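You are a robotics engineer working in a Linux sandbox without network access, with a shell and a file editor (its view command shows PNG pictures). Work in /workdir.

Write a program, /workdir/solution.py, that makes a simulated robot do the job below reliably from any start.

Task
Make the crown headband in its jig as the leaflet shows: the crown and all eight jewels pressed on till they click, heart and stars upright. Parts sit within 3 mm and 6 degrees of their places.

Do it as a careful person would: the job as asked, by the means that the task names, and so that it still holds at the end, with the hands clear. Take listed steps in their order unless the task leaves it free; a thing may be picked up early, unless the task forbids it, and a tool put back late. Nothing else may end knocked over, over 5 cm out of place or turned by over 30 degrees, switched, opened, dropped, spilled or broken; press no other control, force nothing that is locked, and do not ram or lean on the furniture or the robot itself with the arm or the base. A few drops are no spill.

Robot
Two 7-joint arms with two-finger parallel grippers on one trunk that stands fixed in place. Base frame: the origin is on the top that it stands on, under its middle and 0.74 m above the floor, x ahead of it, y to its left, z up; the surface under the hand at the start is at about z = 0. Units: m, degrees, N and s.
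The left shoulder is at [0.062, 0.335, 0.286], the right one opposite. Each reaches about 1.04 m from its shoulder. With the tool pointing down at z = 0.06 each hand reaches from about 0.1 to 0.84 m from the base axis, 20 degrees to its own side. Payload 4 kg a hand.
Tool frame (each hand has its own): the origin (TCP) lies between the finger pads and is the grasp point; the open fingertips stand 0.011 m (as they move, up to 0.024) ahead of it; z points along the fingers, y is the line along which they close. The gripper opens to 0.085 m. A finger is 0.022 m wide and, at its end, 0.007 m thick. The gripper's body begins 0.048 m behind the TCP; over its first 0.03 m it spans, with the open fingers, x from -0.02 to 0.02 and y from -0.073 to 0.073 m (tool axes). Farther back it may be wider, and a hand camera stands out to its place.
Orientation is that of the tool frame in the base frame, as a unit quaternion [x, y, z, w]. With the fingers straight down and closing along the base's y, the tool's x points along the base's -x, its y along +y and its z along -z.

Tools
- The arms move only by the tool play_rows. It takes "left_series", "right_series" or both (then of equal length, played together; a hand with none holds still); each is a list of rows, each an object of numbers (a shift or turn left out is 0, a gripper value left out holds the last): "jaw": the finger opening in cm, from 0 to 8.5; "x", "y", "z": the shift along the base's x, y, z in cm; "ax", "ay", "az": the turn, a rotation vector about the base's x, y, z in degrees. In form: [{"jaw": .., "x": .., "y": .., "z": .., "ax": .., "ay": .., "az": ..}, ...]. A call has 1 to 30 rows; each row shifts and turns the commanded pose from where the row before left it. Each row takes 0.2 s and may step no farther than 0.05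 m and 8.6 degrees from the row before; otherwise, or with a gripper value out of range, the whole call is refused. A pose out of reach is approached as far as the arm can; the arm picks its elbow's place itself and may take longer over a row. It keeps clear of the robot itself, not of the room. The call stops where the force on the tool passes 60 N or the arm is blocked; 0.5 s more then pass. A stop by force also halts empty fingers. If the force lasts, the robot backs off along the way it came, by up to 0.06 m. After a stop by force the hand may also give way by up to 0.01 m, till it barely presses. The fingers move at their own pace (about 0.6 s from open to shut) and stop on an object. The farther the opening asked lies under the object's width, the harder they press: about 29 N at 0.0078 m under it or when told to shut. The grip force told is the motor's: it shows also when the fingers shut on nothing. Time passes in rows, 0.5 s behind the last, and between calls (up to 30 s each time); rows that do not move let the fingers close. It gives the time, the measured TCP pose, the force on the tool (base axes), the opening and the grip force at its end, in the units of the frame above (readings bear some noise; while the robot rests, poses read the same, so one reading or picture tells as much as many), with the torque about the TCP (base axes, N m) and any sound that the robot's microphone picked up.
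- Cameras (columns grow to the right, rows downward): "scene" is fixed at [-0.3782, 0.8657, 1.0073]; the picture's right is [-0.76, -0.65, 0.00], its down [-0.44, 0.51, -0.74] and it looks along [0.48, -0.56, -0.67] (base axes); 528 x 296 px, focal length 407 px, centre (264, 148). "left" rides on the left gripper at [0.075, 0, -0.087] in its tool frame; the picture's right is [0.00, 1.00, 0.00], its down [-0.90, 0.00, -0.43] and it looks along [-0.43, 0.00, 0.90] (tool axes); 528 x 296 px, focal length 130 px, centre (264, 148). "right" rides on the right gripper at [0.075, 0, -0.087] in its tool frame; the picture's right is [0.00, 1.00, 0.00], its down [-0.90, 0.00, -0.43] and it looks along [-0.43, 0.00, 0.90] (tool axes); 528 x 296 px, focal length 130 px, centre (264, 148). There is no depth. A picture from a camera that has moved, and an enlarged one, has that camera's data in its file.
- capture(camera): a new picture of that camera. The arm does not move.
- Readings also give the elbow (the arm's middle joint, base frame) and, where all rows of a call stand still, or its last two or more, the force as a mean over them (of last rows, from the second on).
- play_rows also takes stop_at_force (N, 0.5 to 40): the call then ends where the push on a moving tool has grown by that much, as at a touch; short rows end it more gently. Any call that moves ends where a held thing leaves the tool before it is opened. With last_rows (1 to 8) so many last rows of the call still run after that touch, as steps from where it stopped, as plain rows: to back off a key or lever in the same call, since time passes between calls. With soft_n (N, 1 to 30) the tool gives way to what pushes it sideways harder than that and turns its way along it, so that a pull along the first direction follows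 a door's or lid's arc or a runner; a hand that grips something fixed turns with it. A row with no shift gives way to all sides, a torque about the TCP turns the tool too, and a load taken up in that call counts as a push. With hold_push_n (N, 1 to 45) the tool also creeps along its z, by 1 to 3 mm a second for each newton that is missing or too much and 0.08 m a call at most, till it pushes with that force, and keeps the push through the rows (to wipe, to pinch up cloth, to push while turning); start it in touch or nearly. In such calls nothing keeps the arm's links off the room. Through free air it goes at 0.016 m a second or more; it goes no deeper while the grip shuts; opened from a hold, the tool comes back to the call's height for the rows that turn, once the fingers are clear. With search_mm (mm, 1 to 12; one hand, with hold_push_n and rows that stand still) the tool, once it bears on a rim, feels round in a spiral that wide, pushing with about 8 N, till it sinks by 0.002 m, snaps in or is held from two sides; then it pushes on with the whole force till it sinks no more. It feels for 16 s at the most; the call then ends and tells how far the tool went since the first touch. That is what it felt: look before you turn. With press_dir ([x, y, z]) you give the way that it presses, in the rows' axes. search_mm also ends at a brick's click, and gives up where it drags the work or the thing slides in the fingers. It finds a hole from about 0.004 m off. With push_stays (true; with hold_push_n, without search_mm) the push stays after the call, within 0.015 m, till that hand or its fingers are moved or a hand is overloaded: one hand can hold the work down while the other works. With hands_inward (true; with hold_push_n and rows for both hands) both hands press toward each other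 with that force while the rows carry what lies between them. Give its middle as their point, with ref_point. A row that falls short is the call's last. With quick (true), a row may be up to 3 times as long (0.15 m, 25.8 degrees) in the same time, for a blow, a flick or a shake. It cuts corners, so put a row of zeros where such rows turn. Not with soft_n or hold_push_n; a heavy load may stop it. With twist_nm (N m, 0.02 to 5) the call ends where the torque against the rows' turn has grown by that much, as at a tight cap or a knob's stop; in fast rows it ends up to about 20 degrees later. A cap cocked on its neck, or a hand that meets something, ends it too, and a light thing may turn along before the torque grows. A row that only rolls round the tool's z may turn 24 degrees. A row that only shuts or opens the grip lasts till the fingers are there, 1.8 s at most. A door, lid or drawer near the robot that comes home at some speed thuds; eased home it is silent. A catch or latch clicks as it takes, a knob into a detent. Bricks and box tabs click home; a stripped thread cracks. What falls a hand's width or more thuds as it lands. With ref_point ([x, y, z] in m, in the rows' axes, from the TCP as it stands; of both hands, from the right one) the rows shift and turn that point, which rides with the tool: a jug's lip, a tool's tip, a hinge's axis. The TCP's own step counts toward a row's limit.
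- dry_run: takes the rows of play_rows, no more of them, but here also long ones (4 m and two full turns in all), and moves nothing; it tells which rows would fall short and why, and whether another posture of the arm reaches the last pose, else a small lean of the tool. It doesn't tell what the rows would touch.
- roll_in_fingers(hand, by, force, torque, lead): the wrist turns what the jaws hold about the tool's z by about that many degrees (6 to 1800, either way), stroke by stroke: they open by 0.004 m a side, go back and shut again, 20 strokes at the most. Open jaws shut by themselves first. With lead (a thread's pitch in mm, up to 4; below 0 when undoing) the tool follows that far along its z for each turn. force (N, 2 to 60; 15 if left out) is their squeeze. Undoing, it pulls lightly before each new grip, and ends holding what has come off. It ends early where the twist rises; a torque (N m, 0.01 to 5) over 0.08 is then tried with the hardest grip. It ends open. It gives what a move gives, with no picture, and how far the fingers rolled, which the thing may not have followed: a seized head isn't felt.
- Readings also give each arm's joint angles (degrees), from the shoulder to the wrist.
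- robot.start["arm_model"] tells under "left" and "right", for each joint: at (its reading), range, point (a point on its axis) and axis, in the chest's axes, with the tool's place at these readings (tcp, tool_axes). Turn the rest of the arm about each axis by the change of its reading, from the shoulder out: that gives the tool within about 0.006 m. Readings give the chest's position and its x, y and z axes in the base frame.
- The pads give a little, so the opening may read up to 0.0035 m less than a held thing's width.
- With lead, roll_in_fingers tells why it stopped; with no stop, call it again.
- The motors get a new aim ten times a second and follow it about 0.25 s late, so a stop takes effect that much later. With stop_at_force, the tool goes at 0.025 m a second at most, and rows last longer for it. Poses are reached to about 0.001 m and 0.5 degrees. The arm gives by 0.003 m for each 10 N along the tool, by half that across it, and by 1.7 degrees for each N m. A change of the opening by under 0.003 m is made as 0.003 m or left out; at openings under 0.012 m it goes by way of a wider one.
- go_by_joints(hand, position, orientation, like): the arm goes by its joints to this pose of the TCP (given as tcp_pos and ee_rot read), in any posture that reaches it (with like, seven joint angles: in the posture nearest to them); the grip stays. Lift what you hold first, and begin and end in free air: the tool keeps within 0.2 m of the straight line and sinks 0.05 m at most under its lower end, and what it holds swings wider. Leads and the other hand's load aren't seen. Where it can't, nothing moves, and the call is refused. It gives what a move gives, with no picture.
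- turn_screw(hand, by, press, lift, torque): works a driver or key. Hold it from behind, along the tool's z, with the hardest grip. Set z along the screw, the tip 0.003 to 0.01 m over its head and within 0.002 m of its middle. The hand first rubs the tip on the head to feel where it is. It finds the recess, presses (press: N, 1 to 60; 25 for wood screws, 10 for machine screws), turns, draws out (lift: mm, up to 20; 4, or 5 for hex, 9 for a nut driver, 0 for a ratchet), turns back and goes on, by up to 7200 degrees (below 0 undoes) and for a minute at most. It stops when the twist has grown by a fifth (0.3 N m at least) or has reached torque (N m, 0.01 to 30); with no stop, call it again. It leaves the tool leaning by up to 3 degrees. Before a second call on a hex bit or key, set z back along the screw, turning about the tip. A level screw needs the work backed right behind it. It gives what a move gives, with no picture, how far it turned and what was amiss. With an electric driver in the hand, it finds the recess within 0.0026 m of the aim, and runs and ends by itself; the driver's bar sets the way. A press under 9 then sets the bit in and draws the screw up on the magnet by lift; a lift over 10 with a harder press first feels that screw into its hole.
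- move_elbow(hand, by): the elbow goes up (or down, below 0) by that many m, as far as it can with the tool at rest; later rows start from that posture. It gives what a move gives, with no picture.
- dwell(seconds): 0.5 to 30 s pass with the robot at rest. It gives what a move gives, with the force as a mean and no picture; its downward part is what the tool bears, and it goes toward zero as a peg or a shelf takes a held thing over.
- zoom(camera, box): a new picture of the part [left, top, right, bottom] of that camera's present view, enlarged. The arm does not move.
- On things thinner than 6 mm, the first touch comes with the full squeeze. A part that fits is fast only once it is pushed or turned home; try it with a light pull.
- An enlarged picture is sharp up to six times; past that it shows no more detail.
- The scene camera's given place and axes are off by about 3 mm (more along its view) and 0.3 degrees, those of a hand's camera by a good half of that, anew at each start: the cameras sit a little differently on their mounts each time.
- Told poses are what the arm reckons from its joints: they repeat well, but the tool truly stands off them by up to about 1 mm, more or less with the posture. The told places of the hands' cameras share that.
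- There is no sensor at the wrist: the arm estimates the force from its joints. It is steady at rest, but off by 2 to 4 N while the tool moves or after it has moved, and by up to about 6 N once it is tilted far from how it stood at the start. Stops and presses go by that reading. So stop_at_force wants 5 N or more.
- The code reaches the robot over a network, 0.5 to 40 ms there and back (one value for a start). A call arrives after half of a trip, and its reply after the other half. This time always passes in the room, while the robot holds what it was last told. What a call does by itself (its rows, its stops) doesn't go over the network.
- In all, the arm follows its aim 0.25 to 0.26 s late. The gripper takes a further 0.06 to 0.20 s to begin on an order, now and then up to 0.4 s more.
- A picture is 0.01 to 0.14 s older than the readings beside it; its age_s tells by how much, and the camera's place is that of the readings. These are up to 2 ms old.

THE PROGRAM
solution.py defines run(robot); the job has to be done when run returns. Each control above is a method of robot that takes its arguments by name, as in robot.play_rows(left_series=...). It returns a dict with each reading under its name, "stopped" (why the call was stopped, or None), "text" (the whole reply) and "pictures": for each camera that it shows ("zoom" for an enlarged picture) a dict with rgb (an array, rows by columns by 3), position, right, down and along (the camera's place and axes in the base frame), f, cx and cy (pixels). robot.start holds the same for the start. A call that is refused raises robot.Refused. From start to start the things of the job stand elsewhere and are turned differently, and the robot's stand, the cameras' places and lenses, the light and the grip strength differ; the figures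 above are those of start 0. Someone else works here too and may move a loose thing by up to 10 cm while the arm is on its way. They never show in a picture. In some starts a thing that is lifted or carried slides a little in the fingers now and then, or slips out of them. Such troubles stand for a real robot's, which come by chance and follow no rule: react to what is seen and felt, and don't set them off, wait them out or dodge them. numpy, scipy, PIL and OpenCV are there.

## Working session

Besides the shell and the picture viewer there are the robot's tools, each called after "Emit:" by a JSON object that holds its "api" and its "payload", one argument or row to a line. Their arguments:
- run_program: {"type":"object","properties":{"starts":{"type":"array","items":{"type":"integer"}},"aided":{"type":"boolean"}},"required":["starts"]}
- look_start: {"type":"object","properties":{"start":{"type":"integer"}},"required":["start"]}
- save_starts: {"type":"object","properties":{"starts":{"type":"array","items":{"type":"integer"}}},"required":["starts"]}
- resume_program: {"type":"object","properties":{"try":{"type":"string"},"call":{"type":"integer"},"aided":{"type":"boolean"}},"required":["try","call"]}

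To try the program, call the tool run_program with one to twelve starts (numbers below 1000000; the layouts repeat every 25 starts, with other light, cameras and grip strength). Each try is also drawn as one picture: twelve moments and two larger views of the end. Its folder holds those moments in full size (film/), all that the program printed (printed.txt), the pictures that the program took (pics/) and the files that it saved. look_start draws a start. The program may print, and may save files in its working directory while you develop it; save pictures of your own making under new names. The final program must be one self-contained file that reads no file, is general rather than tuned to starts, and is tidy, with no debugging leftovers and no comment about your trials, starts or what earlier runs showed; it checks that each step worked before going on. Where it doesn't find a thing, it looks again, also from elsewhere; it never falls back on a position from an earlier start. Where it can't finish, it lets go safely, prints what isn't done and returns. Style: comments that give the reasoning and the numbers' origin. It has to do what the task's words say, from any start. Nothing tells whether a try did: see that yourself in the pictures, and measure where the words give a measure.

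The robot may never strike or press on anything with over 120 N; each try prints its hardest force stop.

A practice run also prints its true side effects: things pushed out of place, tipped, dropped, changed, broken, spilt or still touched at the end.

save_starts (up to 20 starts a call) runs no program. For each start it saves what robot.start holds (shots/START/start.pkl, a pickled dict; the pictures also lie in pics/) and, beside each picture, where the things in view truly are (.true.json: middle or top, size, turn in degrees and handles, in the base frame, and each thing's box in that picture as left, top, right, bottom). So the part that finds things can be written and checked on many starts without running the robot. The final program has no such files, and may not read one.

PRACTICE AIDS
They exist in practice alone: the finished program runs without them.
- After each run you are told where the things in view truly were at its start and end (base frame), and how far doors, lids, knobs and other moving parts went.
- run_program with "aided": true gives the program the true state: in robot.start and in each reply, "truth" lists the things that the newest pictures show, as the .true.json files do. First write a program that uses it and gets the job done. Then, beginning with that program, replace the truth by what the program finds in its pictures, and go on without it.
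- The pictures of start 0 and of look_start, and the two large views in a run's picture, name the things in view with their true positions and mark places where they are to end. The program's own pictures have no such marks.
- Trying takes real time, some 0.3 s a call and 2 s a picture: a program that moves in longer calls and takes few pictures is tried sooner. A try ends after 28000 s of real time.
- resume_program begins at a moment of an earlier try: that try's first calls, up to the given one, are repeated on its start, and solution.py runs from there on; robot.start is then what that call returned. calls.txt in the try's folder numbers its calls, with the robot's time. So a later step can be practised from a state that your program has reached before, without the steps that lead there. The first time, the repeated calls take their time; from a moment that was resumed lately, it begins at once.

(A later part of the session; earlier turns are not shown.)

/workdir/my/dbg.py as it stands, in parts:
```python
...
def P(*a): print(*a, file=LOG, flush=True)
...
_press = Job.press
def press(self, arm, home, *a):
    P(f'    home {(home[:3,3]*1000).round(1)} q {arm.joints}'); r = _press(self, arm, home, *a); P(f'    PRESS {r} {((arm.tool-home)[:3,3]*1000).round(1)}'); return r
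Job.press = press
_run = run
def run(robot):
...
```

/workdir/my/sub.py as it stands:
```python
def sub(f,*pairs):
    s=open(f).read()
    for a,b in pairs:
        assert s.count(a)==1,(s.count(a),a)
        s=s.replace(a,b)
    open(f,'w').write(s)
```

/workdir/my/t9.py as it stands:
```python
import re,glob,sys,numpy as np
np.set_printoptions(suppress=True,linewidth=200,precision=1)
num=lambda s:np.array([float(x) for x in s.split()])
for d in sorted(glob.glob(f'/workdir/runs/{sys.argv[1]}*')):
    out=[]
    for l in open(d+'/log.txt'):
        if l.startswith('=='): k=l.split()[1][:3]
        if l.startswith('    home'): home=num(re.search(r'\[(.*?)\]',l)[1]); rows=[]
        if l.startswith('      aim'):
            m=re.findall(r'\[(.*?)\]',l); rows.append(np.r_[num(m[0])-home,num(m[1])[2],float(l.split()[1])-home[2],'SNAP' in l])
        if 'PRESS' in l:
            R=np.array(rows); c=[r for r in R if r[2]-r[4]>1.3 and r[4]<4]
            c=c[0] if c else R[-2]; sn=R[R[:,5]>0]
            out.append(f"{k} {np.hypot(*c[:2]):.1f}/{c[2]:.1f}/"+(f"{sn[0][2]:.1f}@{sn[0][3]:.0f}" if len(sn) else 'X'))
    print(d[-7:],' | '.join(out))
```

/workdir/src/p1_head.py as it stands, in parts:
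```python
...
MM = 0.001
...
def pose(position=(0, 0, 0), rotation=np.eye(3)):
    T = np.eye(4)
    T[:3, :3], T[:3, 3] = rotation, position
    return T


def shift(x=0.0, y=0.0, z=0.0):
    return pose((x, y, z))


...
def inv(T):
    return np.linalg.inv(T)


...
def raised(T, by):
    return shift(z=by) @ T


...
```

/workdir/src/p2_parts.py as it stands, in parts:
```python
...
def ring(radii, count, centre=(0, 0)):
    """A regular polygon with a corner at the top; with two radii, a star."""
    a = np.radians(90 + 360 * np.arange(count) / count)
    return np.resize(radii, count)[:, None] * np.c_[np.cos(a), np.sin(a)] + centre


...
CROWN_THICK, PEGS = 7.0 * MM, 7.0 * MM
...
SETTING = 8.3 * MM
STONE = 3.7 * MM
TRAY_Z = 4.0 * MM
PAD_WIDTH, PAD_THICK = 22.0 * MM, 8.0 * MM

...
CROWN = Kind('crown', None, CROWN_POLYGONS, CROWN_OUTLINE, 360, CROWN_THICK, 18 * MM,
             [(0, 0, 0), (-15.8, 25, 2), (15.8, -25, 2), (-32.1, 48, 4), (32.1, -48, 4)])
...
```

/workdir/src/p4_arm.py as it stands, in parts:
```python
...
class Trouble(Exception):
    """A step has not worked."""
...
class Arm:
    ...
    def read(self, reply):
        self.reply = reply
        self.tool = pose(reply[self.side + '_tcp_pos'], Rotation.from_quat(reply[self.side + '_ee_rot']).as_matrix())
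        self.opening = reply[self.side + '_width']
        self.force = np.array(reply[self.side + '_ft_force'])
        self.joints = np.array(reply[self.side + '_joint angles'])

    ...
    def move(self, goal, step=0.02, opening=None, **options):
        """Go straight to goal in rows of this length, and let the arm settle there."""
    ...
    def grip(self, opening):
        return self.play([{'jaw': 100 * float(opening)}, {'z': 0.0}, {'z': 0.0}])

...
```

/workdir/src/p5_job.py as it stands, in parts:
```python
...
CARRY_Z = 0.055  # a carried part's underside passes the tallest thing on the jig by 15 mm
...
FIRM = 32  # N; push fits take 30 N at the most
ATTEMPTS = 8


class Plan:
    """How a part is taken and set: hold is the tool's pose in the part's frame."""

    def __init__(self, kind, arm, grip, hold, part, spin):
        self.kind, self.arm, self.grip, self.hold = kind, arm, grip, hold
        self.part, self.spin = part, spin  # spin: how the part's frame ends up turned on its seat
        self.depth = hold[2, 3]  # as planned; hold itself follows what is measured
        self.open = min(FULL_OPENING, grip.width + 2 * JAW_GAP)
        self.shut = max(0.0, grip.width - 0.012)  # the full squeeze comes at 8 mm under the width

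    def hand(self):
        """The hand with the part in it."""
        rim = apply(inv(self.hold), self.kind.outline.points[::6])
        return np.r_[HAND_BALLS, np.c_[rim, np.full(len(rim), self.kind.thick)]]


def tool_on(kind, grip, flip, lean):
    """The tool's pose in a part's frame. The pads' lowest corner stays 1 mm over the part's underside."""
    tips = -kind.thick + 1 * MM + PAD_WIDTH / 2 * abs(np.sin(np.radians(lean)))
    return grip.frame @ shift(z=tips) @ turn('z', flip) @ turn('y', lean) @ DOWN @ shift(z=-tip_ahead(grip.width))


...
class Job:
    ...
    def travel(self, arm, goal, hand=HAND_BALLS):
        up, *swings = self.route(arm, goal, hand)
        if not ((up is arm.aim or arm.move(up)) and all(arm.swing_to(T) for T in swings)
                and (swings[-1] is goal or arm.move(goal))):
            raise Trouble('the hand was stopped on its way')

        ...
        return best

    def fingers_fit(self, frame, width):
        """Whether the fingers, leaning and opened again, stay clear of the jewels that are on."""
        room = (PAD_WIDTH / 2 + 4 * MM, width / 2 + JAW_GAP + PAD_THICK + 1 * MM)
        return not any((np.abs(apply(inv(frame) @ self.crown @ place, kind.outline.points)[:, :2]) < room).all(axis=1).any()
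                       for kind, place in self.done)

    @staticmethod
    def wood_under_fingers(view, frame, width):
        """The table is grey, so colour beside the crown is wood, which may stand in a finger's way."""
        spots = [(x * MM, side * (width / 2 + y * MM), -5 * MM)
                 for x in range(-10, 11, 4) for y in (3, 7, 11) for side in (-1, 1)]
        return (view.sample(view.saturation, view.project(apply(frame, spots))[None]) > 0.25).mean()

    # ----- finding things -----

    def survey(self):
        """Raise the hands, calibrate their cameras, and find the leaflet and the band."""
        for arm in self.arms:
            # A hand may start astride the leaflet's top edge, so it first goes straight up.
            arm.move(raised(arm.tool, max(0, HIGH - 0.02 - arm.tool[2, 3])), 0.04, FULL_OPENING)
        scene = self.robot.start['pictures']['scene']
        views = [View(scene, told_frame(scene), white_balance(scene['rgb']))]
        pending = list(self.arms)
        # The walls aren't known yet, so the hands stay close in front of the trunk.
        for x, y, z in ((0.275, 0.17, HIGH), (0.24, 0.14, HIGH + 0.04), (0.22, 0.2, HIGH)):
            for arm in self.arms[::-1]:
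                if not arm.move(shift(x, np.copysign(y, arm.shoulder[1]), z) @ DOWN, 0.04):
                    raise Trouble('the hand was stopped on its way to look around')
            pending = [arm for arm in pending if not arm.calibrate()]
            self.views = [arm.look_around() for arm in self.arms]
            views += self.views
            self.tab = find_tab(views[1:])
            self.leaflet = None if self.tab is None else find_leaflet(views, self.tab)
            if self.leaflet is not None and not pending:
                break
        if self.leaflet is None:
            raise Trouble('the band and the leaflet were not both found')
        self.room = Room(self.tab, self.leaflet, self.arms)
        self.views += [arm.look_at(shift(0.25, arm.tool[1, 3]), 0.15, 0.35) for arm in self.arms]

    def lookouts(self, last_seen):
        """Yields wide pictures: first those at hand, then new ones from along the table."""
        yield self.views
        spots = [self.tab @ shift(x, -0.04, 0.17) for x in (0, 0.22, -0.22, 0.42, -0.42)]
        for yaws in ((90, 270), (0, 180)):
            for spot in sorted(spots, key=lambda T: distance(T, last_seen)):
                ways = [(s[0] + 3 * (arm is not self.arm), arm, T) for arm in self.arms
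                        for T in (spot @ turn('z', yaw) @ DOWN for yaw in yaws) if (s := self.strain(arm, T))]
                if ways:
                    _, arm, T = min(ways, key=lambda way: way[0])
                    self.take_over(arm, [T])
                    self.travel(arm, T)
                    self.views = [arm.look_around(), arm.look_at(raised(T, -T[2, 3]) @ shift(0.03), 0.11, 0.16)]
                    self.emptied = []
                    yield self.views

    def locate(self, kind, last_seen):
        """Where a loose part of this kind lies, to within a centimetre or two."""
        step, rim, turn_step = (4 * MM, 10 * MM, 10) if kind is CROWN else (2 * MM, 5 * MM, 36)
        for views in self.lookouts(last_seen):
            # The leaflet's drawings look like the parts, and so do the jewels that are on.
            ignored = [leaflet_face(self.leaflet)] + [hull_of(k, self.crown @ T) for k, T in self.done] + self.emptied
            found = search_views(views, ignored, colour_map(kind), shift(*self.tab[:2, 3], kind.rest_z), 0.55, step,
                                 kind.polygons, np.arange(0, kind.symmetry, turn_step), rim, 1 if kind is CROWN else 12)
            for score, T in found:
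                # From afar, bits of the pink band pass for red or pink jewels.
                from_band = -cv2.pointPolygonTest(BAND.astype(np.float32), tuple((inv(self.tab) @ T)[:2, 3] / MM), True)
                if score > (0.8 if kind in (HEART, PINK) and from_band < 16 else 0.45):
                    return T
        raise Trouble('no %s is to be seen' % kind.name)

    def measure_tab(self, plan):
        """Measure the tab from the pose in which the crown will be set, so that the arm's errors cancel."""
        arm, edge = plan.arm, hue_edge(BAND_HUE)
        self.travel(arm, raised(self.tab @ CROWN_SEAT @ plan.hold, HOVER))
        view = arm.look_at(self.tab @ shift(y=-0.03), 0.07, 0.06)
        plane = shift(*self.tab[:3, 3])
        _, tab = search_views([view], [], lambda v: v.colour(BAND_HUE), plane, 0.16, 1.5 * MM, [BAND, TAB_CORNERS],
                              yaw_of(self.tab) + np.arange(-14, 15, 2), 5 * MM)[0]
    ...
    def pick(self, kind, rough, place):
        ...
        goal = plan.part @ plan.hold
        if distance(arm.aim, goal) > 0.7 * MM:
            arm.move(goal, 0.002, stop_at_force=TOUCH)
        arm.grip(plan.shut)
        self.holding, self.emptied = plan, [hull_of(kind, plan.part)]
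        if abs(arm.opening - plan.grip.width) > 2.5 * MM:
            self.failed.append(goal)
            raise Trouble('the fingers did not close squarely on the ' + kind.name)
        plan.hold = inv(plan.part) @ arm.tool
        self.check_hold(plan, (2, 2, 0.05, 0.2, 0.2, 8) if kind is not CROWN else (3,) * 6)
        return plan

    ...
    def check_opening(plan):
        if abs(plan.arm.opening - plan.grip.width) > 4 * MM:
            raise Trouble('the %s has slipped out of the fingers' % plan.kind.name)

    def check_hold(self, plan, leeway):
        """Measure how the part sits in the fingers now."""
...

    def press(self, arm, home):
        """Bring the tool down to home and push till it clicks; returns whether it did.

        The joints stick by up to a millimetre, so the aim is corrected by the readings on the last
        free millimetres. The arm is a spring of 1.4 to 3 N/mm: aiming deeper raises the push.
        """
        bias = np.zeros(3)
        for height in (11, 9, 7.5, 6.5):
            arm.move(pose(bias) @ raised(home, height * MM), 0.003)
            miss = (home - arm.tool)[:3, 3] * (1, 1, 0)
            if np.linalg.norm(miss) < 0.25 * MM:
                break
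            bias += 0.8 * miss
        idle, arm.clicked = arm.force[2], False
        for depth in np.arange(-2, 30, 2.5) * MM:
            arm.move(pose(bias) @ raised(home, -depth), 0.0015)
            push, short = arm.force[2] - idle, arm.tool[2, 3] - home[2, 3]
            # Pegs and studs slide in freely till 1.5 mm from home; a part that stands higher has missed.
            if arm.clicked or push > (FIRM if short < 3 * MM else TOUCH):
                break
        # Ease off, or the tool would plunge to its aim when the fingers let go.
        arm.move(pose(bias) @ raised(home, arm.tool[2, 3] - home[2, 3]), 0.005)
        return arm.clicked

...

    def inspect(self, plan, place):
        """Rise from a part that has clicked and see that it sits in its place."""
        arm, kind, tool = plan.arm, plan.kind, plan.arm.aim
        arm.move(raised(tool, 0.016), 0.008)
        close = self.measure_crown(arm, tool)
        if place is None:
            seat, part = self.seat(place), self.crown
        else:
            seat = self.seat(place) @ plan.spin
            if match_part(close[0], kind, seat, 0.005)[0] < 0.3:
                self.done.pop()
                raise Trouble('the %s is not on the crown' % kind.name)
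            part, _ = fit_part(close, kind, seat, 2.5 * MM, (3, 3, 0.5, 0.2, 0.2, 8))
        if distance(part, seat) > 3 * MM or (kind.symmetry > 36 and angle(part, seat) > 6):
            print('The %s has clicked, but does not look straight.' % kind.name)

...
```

```bash
cd /workdir && python3 my/t9.py 018; python3 my/t9.py 019; grep -n -A200 "== green" runs/019_start1/log.txt | head -120
```

```text
_start0 cro 0.6/0.2/-0.3@16 | red 0.8/1.1/-0.8@17 | blu 0.5/0.9/-0.7@19 | blu 0.5/2.9/0.2@20 | pur 0.1/1.4/-0.8@17 | pin 0.1/1.7/-0.4@17 | pin 0.5/-0.7/-2.2@15 | gre 0.2/-0.5/-2.4@17 | gre 0.4/0.6/-1.5@19
start13 cro 0.7/0.5/-0.4@15 | red 0.6/3.1/X | red 0.4/3.0/2.1@21 | blu 0.5/2.5/1.7@16 | blu 0.5/2.4/1.4@23 | pur 1.0/2.4/1.5@13 | pin 0.7/1.7/0.7@15 | pin 0.2/2.4/1.1@16 | gre 0.6/0.3/-0.9@18 | gre 0.9/1.7/0.4@20
start14 cro 0.1/1.1/0.3@13 | red 0.6/2.5/1.3@21 | blu 0.2/2.5/1.2@15 | blu 0.6/5.5/X | blu 0.4/6.1/X | blu 0.9/3.4/X | blu 0.8/3.4/X | blu 1.7/3.0/X | blu 0.5/3.3/X | blu 0.8/5.6/X | blu 0.4/5.3/X | blu 0.8/5.3/X | blu 1.0/5.7/X | blu 0.9/5.7/X | blu 0.6/6.0/X
start17 cro 0.4/1.0/-0.3@12 | red 0.4/2.1/0.8@24
start18 cro 0.5/0.4/-0.6@16 | red 0.3/2.2/0.4@18 | blu 0.1/0.5/-0.6@17 | blu 0.2/1.0/-0.1@16 | pur 0.7/1.8/0.2@18 | pin 0.0/1.4/0.4@13 | pin 0.6/1.9/0.3@18 | gre 0.4/1.1/-0.1@17 | gre 0.6/0.3/-1.8@18
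_start9 cro 1.0/2.1/X | cro 0.6/2.1/X | cro 1.4/5.7/X | cro 1.1/2.1/0.5@22 | red 0.6/2.6/2.0@18 | blu 0.6/2.1/0.5@22 | blu 0.8/1.1/-0.3@19 | pur 0.7/2.3/0.9@20 | pin 1.1/-0.2/-1.2@13 | pin 0.8/2.2/1.0@21 | gre 1.1/0.0/-1.1@15 | gre 0.9/1.6/0.3@17
_start1 cro 1.0/6.9/X | cro 0.7/2.4/0.9@14 | red 0.1/0.1/-1.0@15 | blu 0.2/-0.4/-1.4@21 | blu 0.3/0.4/-0.9@21 | pur 0.5/0.3/-0.7@14 | pin 0.0/0.9/-0.5@15 | pin 0.4/0.0/-1.1@19 | gre 0.9/2.2/X | gre 0.3/-3.6/X | gre 0.2/3.8/X | gre 0.4/3.7/X | gre 0.2/3.8/X | gre 0.7/0.1/-0.9@16
start14 cro 0.4/1.2/0.0@13 | red 0.8/0.4/-0.7@16 | blu 0.1/1.0/X | blu 0.6/0.4/-0.6@16 | blu 0.2/-0.8/X | blu 0.5/-0.7/-1.7@23 | pur 0.3/-1.2/X | pur 0.5/0.4/-0.6@16 | pin 0.4/-1.4/-2.5@17 | pin 0.5/0.2/-1.0@16 | gre 0.5/0.4/-0.7@16 | gre 0.8/0.4/-0.6@15
start17 cro 0.4/1.5/0.3@12 | red 1.2/0.3/-0.7@19 | blu 0.8/0.2/-1.1@15 | blu 0.4/0.2/-0.9@17 | pur 0.7/0.2/-0.9@18 | pin 0.5/0.4/-0.6@16 | pin 0.4/0.3/-0.7@18 | gre 0.4/0.3/-0.9@17 | gre 0.9/0.4/-0.8@17
_start9 cro 0.7/2.4/1.1@16 | red 0.3/0.3/-0.6@17 | blu 0.3/1.0/-0.6@19 | blu 1.0/0.5/-0.6@18 | pur 1.0/0.4/-1.1@21 | pin 0.5/0.4/-0.5@16 | pin 0.4/0.2/-0.9@17 | gre 0.2/0.4/-1.0@17 | gre 0.3/0.2/-0.9@16
197:== green round jewel t=281.2 [ 476.1 -532.3   12.3] yaw 0.0 tilt 0.0
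198-  plan right across 0 tool [ 476.8 -533.4   29.8] yaw -54.0 tilt 3.0 spin -144 gap [41, 75]
199-   match 0.93 [ 476.1 -532.3   12.3] yaw -0.0 tilt 0.0
200-   fit#67 sight green  n=1 q=1.00 d=[-0.52  1.13 -2.46] [ 0.03  0.02 -1.91] | [ 475.6 -531.2    9.8] yaw -1.9 tilt 0.0
201-  plan right across 0 tool [ 476.3 -532.3   27.3] yaw -55.9 tilt 3.0 spin -144 gap [41, 75]
202-   fit#68 pick green  n=2 q=0.90 d=[-1.13 -0.58  3.2 ] [-0.01  0.02 -0.18] | [ 476.4 -532.1   13. ] yaw 105.9 tilt 0.0
203-   fit#69 pick green  n=1 q=0.97 d=[ 0.18 -0.09 -0.12] [ 0.03 -0.03 -0.01] | [ 476.5 -531.9   12.9] yaw 105.9 tilt 0.0
204-   fit#70 pick green  n=3 q=0.84 d=[-0.22  0.13  0.02] [-0.02  0.05  0.11] | [ 476.1 -532.    12.3] yaw 106.0 tilt 0.0
205-   fit#71 pick green  n=1 q=1.00 d=[ 0.05  0.13 -0.08] [-0.06 -0.03  0.02] | [ 476.  -532.    12.2] yaw 106.0 tilt 0.1
206-   fit#72 check_hold green  n=1 q=0.90 d=[ 0.13 -0.18 -0.  ] [ 0.01 -0.01  0.69] | [ 476.2 -531.8   12.3] yaw 106.7 tilt 0.0
207-  picked w 14.8/14.6 grip 42.8
208-   fit#73 check_hold green  n=1 q=1.00 d=[ 1.07  0.31 -0.46] [ 0.02 -0.02  0.16] | [ 265.8 -219.7   51.5] yaw 169.8 tilt 0.1
209-    home [ 268.5 -219.3   53.6] q [ 25.8  21.6  -1.  140.3  -1.4  21.2 -18.4]
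210-      aim 64.6 at [ 268.9 -219.1   64.6] F [ 1.1 -0.1 -0.4] w 14.8 
211-      aim 62.6 at [ 268.  -219.    62.4] F [1.6 0.1 0.4] w 14.8 
212-      aim 61.1 at [ 268.3 -219.9   61.1] F [1.9 0.  0.6] w 14.8 
213-      aim 60.1 at [ 268.2 -219.    59.6] F [ 2.  -1.5  0.1] w 14.8 
214-      aim 55.6 at [ 269.3 -219.7   55.9] F [ 2.  -1.2  2.2] w 14.8 
215-      aim 53.1 at [ 269.3 -219.6   55.8] F [ 1.3 -1.4  9.7] w 14.8 
216-      aim 50.6 at [ 269.4 -219.6   55.8] F [ 0.9 -1.6 15.7] w 14.8 
217-      aim 48.1 at [ 269.6 -219.4   55.4] F [ 0.3 -2.1 23.7] w 14.8 
218-      aim 45.6 at [ 270.2 -219.    53.5] F [ 0.9 -2.3 24.7] w 14.8 
219-      aim 43.1 at [ 270.4 -219.1   51.3] F [ 0.6 -0.3 24.5] w 14.8 
220-      aim 40.6 at [ 270.4 -219.1   51.2] F [-0.9 -0.3 33.3] w 14.8 
221-      aim 51.2 at [ 269.2 -219.4   51.4] F [ 1.3  0.  -0.5] w 14.8 
222-    PRESS False [ 0.7 -0.1 -2.2]
223-   fit#74 check_hold green  n=1 q=0.88 d=[-1.94  1.14 -2.68] [ 0.01 -0.02 -6.29] | [ 268.  -221.4   49. ] yaw 163.5 tilt 0.1
224-    home [ 266.6 -217.8   57.8] q [ 25.7  21.4  -0.9 140.1  -1.4  21.7 -18.3]
225-      aim 68.8 at [ 266.5 -217.7   68.4] F [ 2.  -0.3 -0.2] w 17.1 
226-      aim 59.8 at [ 266.4 -217.7   59.4] F [1.1 0.2 0. ] w 17.1 
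227-      aim 57.3 at [ 266.8 -217.5   56.8] F [ 1.7 -0.8 -0.7] w 17.1 
228-      aim 54.8 at [ 266.5 -218.2   54.4] F [ 1.8 -1.1 -0.1] w 17.1 
229-      aim 52.3 at [ 266.7 -218.1   54.2] F [ 1.  -1.   5.8] w 17.1 
230-      aim 49.8 at [ 267.1 -216.9   51.1] F [0.  1.1 8.8] w 17.1 
231-      aim 47.3 at [ 267.  -216.9   51. ] F [ 0.4  0.7 16. ] w 17.1 
232-      aim 44.8 at [ 267.  -216.8   50.9] F [ 0.   0.4 21.9] w 17.1 
233-      aim 42.3 at [ 266.9 -216.8   50.9] F [-0.5  0.1 27.7] w 17.1 
234-      aim 39.8 at [ 266.9 -216.8   50.8] F [-1.6  0.2 36.6] w 17.1 
235-      aim 50.8 at [ 266.8 -217.3   51.1] F [1.3 0.1 4.4] w 17.1 
236-    PRESS False [ 0.2  0.5 -6.7]
237- TROUBLE place Trouble('the green round jewel has slipped out of the fingers') t=333.2
238-  let go
239:== green round jewel t=344.3 [ 352.1 -464.3   12.3] yaw 0.0 tilt 0.0
240-  plan right across 0 tool [ 352.8 -465.4   29.8] yaw -54.0 tilt 3.0 spin -144 gap [61, 75]
241-   match 0.93 [ 352.1 -463.6   12.3] yaw -0.0 tilt 0.0
242-   fit#75 sight green  n=1 q=1.00 d=[-0.35  0.8  -2.57] [ 0.04  0.02 -1.74] | [ 351.7 -462.8    9.7] yaw -1.7 tilt 0.0
243-  plan right across 0 tool [ 352.5 -463.9   27.2] yaw -55.7 tilt 3.0 spin -144 gap [60, 75]
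244-   fit#76 pick green  n=2 q=1.00 d=[-0.9  -0.31  2.44] [-0.02  0.01 -2.44] | [ 352.3 -463.6   12.2] yaw 103.8 tilt 0.0
245-   fit#77 pick green  n=1 q=1.00 d=[ 0.15  0.06 -0.09] [ 0.   -0.03  0.03] | [ 352.2 -463.5   12.1] yaw 103.9 tilt 0.1
246-   fit#78 pick green  n=3 q=1.00 d=[ 0.27  0.11 -0.56] [-0.03  0.01  1.37] | [ 352.2 -463.4   11.7] yaw 105.2 tilt 0.1
247-   fit#79 pick green  n=1 q=0.97 d=[ 0.04  0.03 -0.07] [-0.04 -0.05  0.05] | [ 352.1 -463.4   11.7] yaw 105.2 tilt 0.1
248-   fit#80 check_hold green  n=1 q=1.00 d=[ 0.09 -0.03 -0.  ] [ 0.01 -0.02  0.81] | [ 352.4 -463.7   12.3] yaw 106.0 tilt 0.1
249-  picked w 14.8/14.6 grip 42.8
250-   fit#81 check_hold green  n=1 q=1.00 d=[ 0.64  0.08 -0.85] [ 0.01 -0.02 -0.29] | [ 265.3 -219.3   51.3] yaw 169.5 tilt 0.1
251-    home [ 267.7 -219.6   53.5] q [ 25.7  21.5  -0.8 140.5  -2.4  21.1 -18.4]
252-      aim 64.5 at [ 268.  -219.4   64.4] F [1.4 0.6 0.5] w 14.8 
253-      aim 62.5 at [ 266.9 -219.6   62.3] F [1.6 0.4 0.2] w 14.8 
254-      aim 61.0 at [ 267.9 -219.7   61.1] F [ 1.8  0.4 -0.4] w 14.8 
255-      aim 60.0 at [ 268.  -219.7   60.4] F [ 1.6 -0.6 -0.4] w 14.8 
256-      aim 55.5 at [ 267.8 -219.4   57.3] F [ 1.4 -0.8  5.6] w 14.8 
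257-      aim 53.0 at [ 267.9 -219.3   57.3] F [-0.3 -0.7 11.9] w 14.8 
258-      aim 57.3 at [ 266.8 -219.3   57. ] F [ 0.7 -0.3 -0.5] w 14.8 
259-    PRESS False [-0.9  0.3  3.5]
260-   fit#82 check_hold green  n=1 q=1.00 d=[ 0.73  0.15 -0.91] [ 0.01 -0.02  0.02] | [ 265.7 -219.5   51.1] yaw 169.5 tilt 0.1
261-    home [ 267.7 -219.6   53.5] q [ 25.6  21.5  -0.8 140.4  -2.4  21.1 -18.3]
262-      aim 64.5 at [ 267.5 -219.1   64.3] F [ 1.5 -0.1  0.2] w 14.8 
263-      aim 62.5 at [ 267.3 -220.2   62.3] F [ 1.5 -0.3  0.3] w 14.8 
264-      aim 61.0 at [ 267.8 -219.7   60.7] F [1.6 0.2 0.9] w 14.8 
265-      aim 55.5 at [ 268.1 -219.6   57.2] F [ 1.  -0.8  5.1] w 14.8 
266-      aim 53.0 at [ 268.1 -219.6   57.2] F [ 0.5 -1.2 11.1] w 14.8 
267-      aim 57.2 at [ 268.2 -219.5   57.3] F [ 1.6 -0.5 -0.7] w 14.8 
268-    PRESS False [0.5 0.1 3.8]
269-   fit#83 check_hold green  n=1 q=1.00 d=[ 0.73  0.22 -0.89] [ 0.01 -0.03  0.62] | [ 265.8 -219.7   51.3] yaw 170.1 tilt 0.2
270-    home [ 268.7 -219.5   53.4] q [ 25.5  21.5  -0.8 140.4  -2.4  21.1 -18.3]
271-      aim 64.4 at [ 268.7 -219.6   63.9] F [-0.1 -0.3  0.1] w 14.8 
272-      aim 55.4 at [ 268.5 -219.4   57.2] F [ 1.7 -1.1  6.8] w 14.8 
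273-      aim 52.9 at [ 268.6 -219.4   57.2] F [ 1.1 -1.4 12.4] w 14.8 
274-      aim 57.2 at [ 268.6 -219.4   57.3] F [ 2.1 -1.   0.8] w 14.8 
275-    PRESS False [-0.1  0.1  3.9]
276-   fit#84 check_hold green  n=1 q=0.95 d=[ 0.69  0.14 -0.83] [ 0.01 -0.02 -0.55] | [ 265.3 -219.5   50.7] yaw 169.1 tilt 0.2
277-    home [ 266.7 -219.7   53.5] q [ 25.2  21.8  -1.  140.2  -2.8  21.6 -18.2]
278-      aim 64.5 at [ 266.5 -219.3   64. ] F [ 1.8 -0.3 -0.5] w 14.8 
279-      aim 62.5 at [ 266.7 -219.7   62.2] F [ 3.1 -0.6 -0.4] w 14.8 
280-      aim 55.5 at [ 267.  -219.6   55.2] F [ 2.1 -1.1  0.2] w 14.8 
281-      aim 53.0 at [ 267.1 -219.4   53.8] F [ 1.9 -0.4  2.5] w 14.8 
282-      aim 50.5 at [ 267.3 -219.3   53.6] F [ 0.8 -0.8 11.5] w 14.8 
283-      aim 48.0 at [ 267.2 -219.1   52.6] F [ 0.3 -0.9 15.7] w 14.8 SNAP
284-      aim 52.6 at [ 266.7 -219.8   52.9] F [1.6 0.  3.1] w 14.8 
285-    PRESS True [ 0.  -0.1 -0.6]
286-  placed t=394.0
287-   fit#85 measure_crown crown n=2 q=0.72 d=[-0.3  -0.8   0.06] [ 0.01 -0.02 -0.11] | [ 302.8 -267.5   27.9] yaw -46.5 tilt 0.0
288-   match 0.90 [ 265.7 -220.    36.2] yaw 18.0 tilt 0.0
289-   fit#86 inspect green  n=2 q=0.98 d=[ 0.59  0.22 -0.78] [-0.   -0.01  1.64] | [ 265.1 -220.1   35.4] yaw 171.1 tilt 0.0
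290- TROUBLE locate Trouble('no green round jewel is to be seen') t=468.6
291-  let go
292- TROUBLE locate Trouble('no green round jewel is to be seen') t=539.1
293-  let go
294- TROUBLE locate Trouble('no green round jewel is to be seen') t=609.5
295-  let go
296- TROUBLE locate Refused('it found no way there; nothing moved') t=673.8
297-  let go
298- TROUBLE locate Trouble('no green round jewel is to be seen') t=747.9
299-  let go
300- TROUBLE locate Trouble('no green round jewel is to be seen') t=818.2
301-  let go
302- TROUBLE locate Trouble('no green round jewel is to be seen') t=888.8
303-  let go
304- TROUBLE locate Trouble('no green round jewel is to be seen') t=959.2
305-  let go
```

```bash
cd /workdir && for d in runs/*; do echo -n "$d: "; grep -h "picked w" $d/log.txt | awk '{printf "%s ", $5}'; echo; done; grep -n -A32 "== blue" runs/019_start14/log.txt | grep -v "fit#\|match\|plan" | head -60; cat build.sh my/sub.py
```

```text
runs/002_start1: 
runs/004_start9: 
runs/005_start1: 
runs/006_start1: 
runs/007_start1: 
runs/008_start1: 
runs/009_start25: 
runs/009_start27: 
runs/009_start28: 
runs/009_start29: 
runs/009_start31: 
runs/009_start34: 
runs/009_start35: 
runs/009_start38: 
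runs/009_start39: 
runs/009_start41: 
runs/009_start42: 
runs/009_start43: 
runs/010_start1: 
runs/011_start1: 
runs/012_start1: 
runs/013_start1: 
runs/014_start1: 
runs/015_start1: 34.2 38.8 38.8 40.0 43.0 40.0 42.3 41.6 40.9 
runs/016_start0: 29.2 
runs/016_start13: 44.5 45.1 44.6 44.5 44.4 45.0 
runs/016_start14: 
runs/016_start17: 37.0 39.6 39.9 39.9 
runs/016_start18: 
runs/016_start2: 24.9 25.5 25.5 26.3 25.8 26.2 26.0 25.9 26.4 26.1 
runs/016_start3: 36.7 39.7 39.6 40.0 39.2 39.7 40.5 39.8 40.0 
runs/016_start9: 27.3 26.5 26.8 26.7 26.8 26.3 
runs/017_start13: 
runs/018_start0: 26.1 28.8 28.3 28.2 28.5 28.6 29.0 28.8 28.2 
runs/018_start13: 44.7 45.0 45.1 44.8 45.3 44.5 44.7 45.2 45.3 
runs/018_start14: 34.1 34.7 34.7 34.4 35.2 34.3 
runs/018_start17: 36.7 40.3 40.3 40.5 
runs/018_start18: 25.1 26.0 26.1 25.3 25.7 26.0 26.1 26.0 25.7 
runs/018_start9: 27.5 27.3 26.9 26.2 26.8 26.4 26.4 26.7 27.0 
runs/019_start1: 43.0 42.8 43.1 42.8 43.2 42.6 43.3 42.8 42.8 
runs/019_start14: 34.1 34.9 34.7 34.7 34.5 35.0 34.6 35.1 34.7 
runs/019_start17: 37.5 40.3 39.6 39.7 39.6 40.7 39.8 40.0 39.2 
runs/019_start9: 26.6 26.8 26.4 26.4 26.8 27.2 26.9 26.9 26.6 
52:== blue star t=118.6 [ 429.3 -569.7   12.3] yaw 0.0 tilt 0.0
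62-  picked w 20.7/20.3 grip 34.7
64-    home [ 269.8 -257.7   53.1] q [ 14.9  21.5  -0.6 140.7  -5.6  23.3 -20.3]
65-      aim 64.1 at [ 269.5 -257.4   63.8] F [-1.4 -1.   1.3] w 20.7 
66-      aim 62.1 at [ 269.5 -257.6   61.6] F [-0.9 -1.6  0.9] w 20.7 
67-      aim 60.6 at [ 270.1 -257.5   60.8] F [ 0.1 -1.1  1. ] w 20.7 
68-      aim 59.6 at [ 269.5 -257.5   59.6] F [ 0.4 -0.9  1. ] w 20.7 
69-      aim 55.1 at [ 269.7 -258.1   55.2] F [-0.6 -1.1  0.2] w 20.7 
70-      aim 52.6 at [ 269.9 -257.8   54.1] F [-1.7  0.   4.1] w 20.7 
71-      aim 50.1 at [ 269.8 -257.9   52.4] F [-1.8 -0.4  7.5] w 20.7 
72-      aim 47.6 at [ 269.7 -257.9   52.3] F [-3.1 -0.7 16.5] w 20.7 
73-      aim 45.1 at [ 269.7 -257.9   52.2] F [-3.9 -0.8 22.7] w 20.7 
74-      aim 42.6 at [ 269.6 -257.9   52.1] F [-5.1 -1.1 31.8] w 20.7 
75-      aim 40.1 at [ 269.6 -257.9   52.1] F [-5.8 -1.2 37.8] w 20.7 
76-      aim 52.1 at [ 269.8 -257.9   52.5] F [-1.4 -0.3  1.9] w 20.7 
77-    PRESS False [ 0.  -0.2 -0.6]
79-    home [ 268.7 -257.5   55.8] q [ 15.   21.4  -0.3 140.7  -5.9  23.4 -20.8]
80-      aim 66.8 at [ 268.  -257.3   66.8] F [ 0.1 -1.5  0.6] w 20.7 
81-      aim 64.8 at [ 269.4 -257.4   64.7] F [-0.5 -1.5  2. ] w 20.7 
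82-      aim 63.3 at [ 268.6 -257.2   63.1] F [-0.2 -1.6  1.3] w 20.7 
83-      aim 62.3 at [ 268.4 -257.2   62.1] F [-0.9 -1.8  0.7] w 20.7 
84-      aim 57.8 at [ 268.7 -258.    57.7] F [-0.3 -0.9  1.3] w 20.7 
--
94:== blue star t=171.7 [ 481.3 -437.7   12.3] yaw 36.0 tilt 0.0
104-  picked w 20.7/20.3 grip 34.7
106-    home [ 309.7 -298.9   52.1] q [  8.2  21.6   1.3 140.5  -1.   18.  -51. ]
107-      aim 63.1 at [ 309.6 -298.9   63. ] F [-0.9 -1.2  0.6] w 20.7 
108-      aim 54.1 at [ 310.  -298.7   54. ] F [-0.3 -0.8  1.6] w 20.7 
109-      aim 51.6 at [ 309.5 -298.6   51.5] F [0.  0.7 3.4] w 20.7 
110-      aim 49.1 at [ 309.7 -298.7   51.3] F [-0.8  0.5 10.6] w 20.7 
111-      aim 46.6 at [ 309.7 -298.7   51.3] F [-1.6  0.2 16.7] w 20.7 
112-      aim 44.1 at [ 309.8 -298.7   51.2] F [-2.3  0.  22.5] w 20.7 
113-      aim 41.6 at [ 309.8 -298.7   51.2] F [-3.2 -0.2 31.2] w 20.7 
114-      aim 39.1 at [ 309.8 -298.7   51.2] F [-3.9 -0.3 37. ] w 20.7 
115-      aim 51.2 at [ 309.8 -298.7   51.5] F [-0.3  0.7  5.7] w 20.7 
116-    PRESS False [ 0.1  0.2 -0.6]
118-    home [ 309.8 -298.8   55.2] q [  8.   21.3   1.3 140.5  -1.   18.2 -50. ]
119-      aim 66.2 at [ 310.  -298.7   66. ] F [-0.8 -0.5  0.9] w 20.7 
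120-      aim 57.2 at [ 309.6 -298.7   57.1] F [ 0.  -0.7  0.9] w 20.7 
121-      aim 54.7 at [ 310.4 -298.6   54.7] F [-0.4 -0.2  1.6] w 20.7 
122-      aim 52.2 at [ 310.3 -298.6   54.5] F [-1.4 -0.2  9.5] w 20.7 
123-      aim 49.7 at [ 310.3 -298.5   54.3] F [-0.9 -0.4 15. ] w 20.7 
124-      aim 47.2 at [ 310.2 -298.7   53.5] F [-3.1 -0.6 22.9] w 20.7 SNAP
125-      aim 53.5 at [ 310.2 -298.7   53.5] F [-1.1 -0.3  5.9] w 20.7 
126-    PRESS True [ 0.4  0.1 -1.7]
#!/bin/bash
cd /workdir
if [ "$1" = final ]; then cat src/p[1-9]*.py > solution.py; else cat src/p[1-9]*.py my/dbg.py "$@" > solution.py; fi
python3 -m py_compile solution.py && wc -l solution.py
def sub(f,*pairs):
    s=open(f).read()
    for a,b in pairs:
        assert s.count(a)==1,(s.count(a),a)
        s=s.replace(a,b)
    open(f,'w').write(s)grep: runs/002_start1/log.txt: No such file or directory
grep: runs/004_start9/log.txt: No such file or directory
grep: runs/005_start1/log.txt: No such file or directory
grep: runs/006_start1/log.txt: No such file or directory
grep: runs/007_start1/log.txt: No such file or directory
grep: runs/008_start1/log.txt: No such file or directory
grep: runs/009_start25/log.txt: No such file or directory
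grep: runs/009_start27/log.txt: No such file or directory
grep: runs/009_start28/log.txt: No such file or directory
grep: runs/009_start29/log.txt: No such file or directory
grep: runs/009_start31/log.txt: No such file or directory
grep: runs/009_start34/log.txt: No such file or directory
grep: runs/009_start35/log.txt: No such file or directory
grep: runs/009_start38/log.txt: No such file or directory
grep: runs/009_start39/log.txt: No such file or directory
grep: runs/009_start41/log.txt: No such file or directory
grep: runs/009_start42/log.txt: No such file or directory
grep: runs/009_start43/log.txt: No such file or directory
grep: runs/010_start1/log.txt: No such file or directory
grep: runs/011_start1/log.txt: No such file or directory
grep: runs/012_start1/log.txt: No such file or directory
grep: runs/013_start1/log.txt: No such file or directory
grep: runs/014_start1/log.txt: No such file or directory
grep: runs/017_start13/log.txt: No such file or directory
```

```bash
cd /workdir && cat > /tmp/e.py <<'EOF'
import sys; sys.path.insert(0,'my')
from sub import sub
s=open('src/p5_job.py').read()
a=s.index('    def press(self, arm, home):'); b=s.index('    def inspect(self')
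new='''    def press(self, arm, home, entered):
        """Bring the tool down toward home; returns how far over home it came to rest.

        The joints stick by up to a millimetre, so the aim is corrected by the readings on the last
        free millimetres. The arm is a spring of 1.4 to 3 N/mm: aiming deeper raises the push. A part
        that is held up higher than entered has missed, and a firm push would only tip it in the fingers.
        """
        bias = np.zeros(3)
        for height in (11, 9, 7.5, 6.5):
            arm.move(pose(bias) @ raised(home, height * MM), 0.003)
            miss = (home - arm.tool)[:3, 3] * (1, 1, 0)
            if np.linalg.norm(miss) < 0.25 * MM:
                break
            bias += 0.8 * miss
        idle, arm.clicked = arm.force[2], False
        for depth in np.r_[-3:3:1.5, 3:30:2.5] * MM:
            arm.move(pose(bias) @ raised(home, -depth), 0.0015)
            rest = arm.tool[2, 3] - home[2, 3]
            if arm.clicked or arm.force[2] - idle > FIRM or (rest > entered and rest + depth > 2.5 * MM):
                break
        # Ease off, or the tool would plunge to its aim when the fingers let go.
        arm.move(pose(bias) @ raised(home, rest), 0.005)
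        return rest

    def place(self, plan, place):
        """Carry the part to its seat, press it home and let go."""
        arm, kind = plan.arm, plan.kind
        seat = self.seat(place) @ plan.spin
        height = CARRY_Z + kind.thick + (PEGS if kind is CROWN else 0)
        arm.move(raised(arm.aim, max(0.02, height - plan.part[2, 3])), 0.01)
        self.check_opening(plan)
        self.travel(arm, raised(seat @ plan.hold, height - seat[2, 3]), plan.hand())
        leeway, pin = ((3,) * 6, PEGS) if kind is CROWN else ((1, 0.7, 1.5, 0.2, 0.2, 5), STUD)
        # A pin has entered once it is over half way in. After a miss, the felt height of its top counts too.
        entered, offsets = 0.45 * pin, list(SEARCH)
        while offsets:
            arm.move(raised(seat @ plan.hold, 0.016), 0.008)
            self.check_hold(plan, leeway)
            rest = self.press(arm, seat @ plan.hold @ shift(*offsets.pop(0) * MM), entered)
            if arm.clicked:
                break
            if rest > entered:
                entered = max(entered, rest - 0.7 * pin)
            elif (inv(seat) @ arm.tool)[2, 3] < plan.depth + 0.5 * MM:
                # The part sits too deep between the fingers, and their tips bear on the crown: take it higher.
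                arm.grip(plan.open)
                arm.move(raised(arm.aim, plan.depth + 2 * MM - (inv(seat) @ arm.tool)[2, 3]), 0.003)
                arm.grip(plan.shut)
                plan.hold = inv(seat) @ arm.tool
                self.press(arm, arm.tool, entered)
                if arm.clicked:
                    break
        else:
            self.measured_from = None
            raise Trouble('the %s did not click' % kind.name)
        arm.grip(plan.open)
        self.holding = self.measured_from = None
        if place is None:
            self.crown = seat
        else:
            self.done.append((kind, place))

'''
open('src/p5_job.py','w').write(s[:a]+new+s[b:])
EOF
echo; grep -n "STUD\|CROWN_THICK, PEGS" src/*.py
```

```text
src/p2_parts.py:53:CROWN_THICK, PEGS = 7.0 * MM, 7.0 * MM
```

```bash
cd /workdir && cat > /tmp/e.py <<'EOF'
import sys; sys.path.insert(0,'my')
from sub import sub
s=open('src/p5_job.py').read()
a=s.index('    def press(self, arm, home):'); b=s.index('    def inspect(self')
new='''    @staticmethod
    def line_up(arm, home):
        """Come down over home; returns the aim that gets there. The joints stick by up to a millimetre."""
        aim = home
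        for height in (11, 9, 7.5, 6.5):
            arm.move(raised(aim, height * MM), 0.003)
            miss = (home - arm.tool)[:3, 3] * (1, 1, 0)
            if np.linalg.norm(miss) < 0.25 * MM:
                break
            aim = pose(0.8 * miss) @ aim
        return aim

    @staticmethod
    def press(arm, home, entered):
        """Push down toward home till it clicks; returns how far over home the tool came to rest.

        The arm is a spring of 1.4 to 3 N/mm, so aiming deeper raises the push. A part that is held
        up higher than entered has missed, and a firm push would only tip it in the fingers.
        """
        idle, start = arm.force[2], max(-3, (home - arm.aim)[2, 3] / MM)
        for depth in np.r_[start:3:1.5, 3:30:2.5] * MM:
            arm.move(raised(home, -depth), 0.0015)
            rest = (arm.tool - home)[2, 3]
            if arm.clicked or arm.force[2] - idle > FIRM or (rest > entered and rest + depth > 2.5 * MM):
                break
        # Ease off, or the tool would plunge to its aim when the fingers let go.
        arm.move(raised(home, rest), 0.005)
        return rest

    def place(self, plan, place):
        """Carry the part to its seat, press it home and let go."""
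        arm, kind = plan.arm, plan.kind
        seat = self.seat(place) @ plan.spin
        height = CARRY_Z + kind.thick + (PEGS if kind is CROWN else 0)
        arm.move(raised(arm.aim, max(0.02, height - plan.part[2, 3])), 0.01)
        self.check_opening(plan)
        self.travel(arm, raised(seat @ plan.hold, height - seat[2, 3]), plan.hand())
        leeway, pin = ((3,) * 6, PEGS) if kind is CROWN else ((1, 0.7, 1.5, 0.2, 0.2, 5), STUD)
        # A pin has entered once it is over half way in. After a miss, the felt height of its top counts too.
        entered, arm.clicked = 0.45 * pin, False
        for offset in SEARCH:
            arm.move(raised(seat @ plan.hold, 0.016), 0.008)
            self.check_hold(plan, leeway)
            rest = self.press(arm, self.line_up(arm, seat @ plan.hold @ shift(*offset * MM)), entered)
            if not arm.clicked and rest < entered:
                # The part sits so deep between the fingers that their tips bear on the crown: take it higher.
                arm.grip(plan.open)
                arm.move(raised(arm.aim, plan.depth + 1.5 * MM - (arm.tool - seat)[2, 3]), 0.003)
                arm.grip(plan.shut)
                plan.hold = raised(plan.hold, (arm.tool - seat)[2, 3] - plan.hold[2, 3])
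                self.press(arm, arm.aim, entered)
            if arm.clicked:
                break
            entered = max(entered, rest - 0.7 * pin)
        else:
            self.measured_from = None
            raise Trouble('the %s did not click' % kind.name)
        arm.grip(plan.open)
        self.holding = self.measured_from = None
        if place is None:
            self.crown = seat
        else:
            self.done.append((kind, place))

'''
open('src/p5_job.py','w').write(s[:a]+new+s[b:])
sub('src/p5_job.py',
("ATTEMPTS = 8\n","""ATTEMPTS = 8
# A socket takes its pin from about 1 mm off. After a miss, try round it (mm, in the tool frame; x first,
# because the camera looks along it).
SEARCH = np.r_[[(0, 0)], ring(1.2, 6)[[0, 3, 1, 4, 2, 5], ::-1], [(0, 0)], ring(2.2, 6), [(0, 0)]]
"""),
("stays 1 mm over the part's underside","stays 1.5 mm over the part's underside"),
("tips = -kind.thick + 1 * MM","tips = -kind.thick + 1.5 * MM"),
("""        if abs(plan.arm.opening - plan.grip.width) > 4 * MM:
            raise Trouble('the %s has slipped out of the fingers' % plan.kind.name)
""","""        if abs(plan.arm.opening - plan.held_at) > (4 if plan.kind is CROWN else 1.2) * MM:
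            raise Trouble('the %s has slipped in the fingers, or out of them' % plan.kind.name)
"""),
("""        plan.hold = inv(plan.part) @ arm.tool
        self.check_hold""","""        plan.hold, plan.held_at = inv(plan.part) @ arm.tool, arm.opening
        self.check_hold"""),
("""        self.shut = max(0.0, grip.width - 0.012)  # the full squeeze comes at 8 mm under the width
""","""        self.shut = max(0.0, grip.width - 0.012)  # the full squeeze comes at 8 mm under the width
        self.held_at = grip.width  # the opening as it reads with the part in the fingers
"""),
)
sub('src/p2_parts.py',("STONE = 3.7 * MM\n","STONE = 3.7 * MM\nSTUD = 3.7 * MM  # how far a stud of the crown goes into the socket\n"))
sub('my/dbg.py',
("""def press(self, arm, home, *a):
    P(f'    home {(home[:3,3]*1000).round(1)} q {arm.joints}'); r = _press(self, arm, home, *a); P(f'    PRESS {r} {((arm.tool-home)[:3,3]*1000).round(1)}'); return r
Job.press = press
""","""_line = Job.line_up; HOME = [None]
def line_up(arm, home):
    HOME[0] = home; return _line(arm, home)
def press(arm, aim, *a):
    home = HOME[0] if HOME[0] is not None else arm.tool; HOME[0] = None
    P(f'    home {(home[:3,3]*1000).round(1)} q {arm.joints}'); r = _press(arm, aim, *a); P(f'    PRESS {arm.clicked} {((arm.tool-home)[:3,3]*1000).round(1)}'); return r
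Job.press = staticmethod(press); Job.line_up = staticmethod(line_up)
"""))
EOF
python3 /tmp/e.py && ./build.sh && python3 -c "
import re
s=open('solution.py').read().split('# ---- debugging')[0]
exec(s); print(SEARCH.round(2))"
```

```text
1352 solution.py
[[ 0.    0.  ]
 [ 1.2   0.  ]
 [-1.2  -0.  ]
 [ 0.6  -1.04]
 [-0.6   1.04]
 [-0.6  -1.04]
 [ 0.6   1.04]
 [ 0.    0.  ]
 [ 0.    2.2 ]
 [-1.91  1.1 ]
 [-1.91 -1.1 ]
 [-0.   -2.2 ]
 [ 1.91 -1.1 ]
 [ 1.91  1.1 ]
 [ 0.    0.  ]]
```

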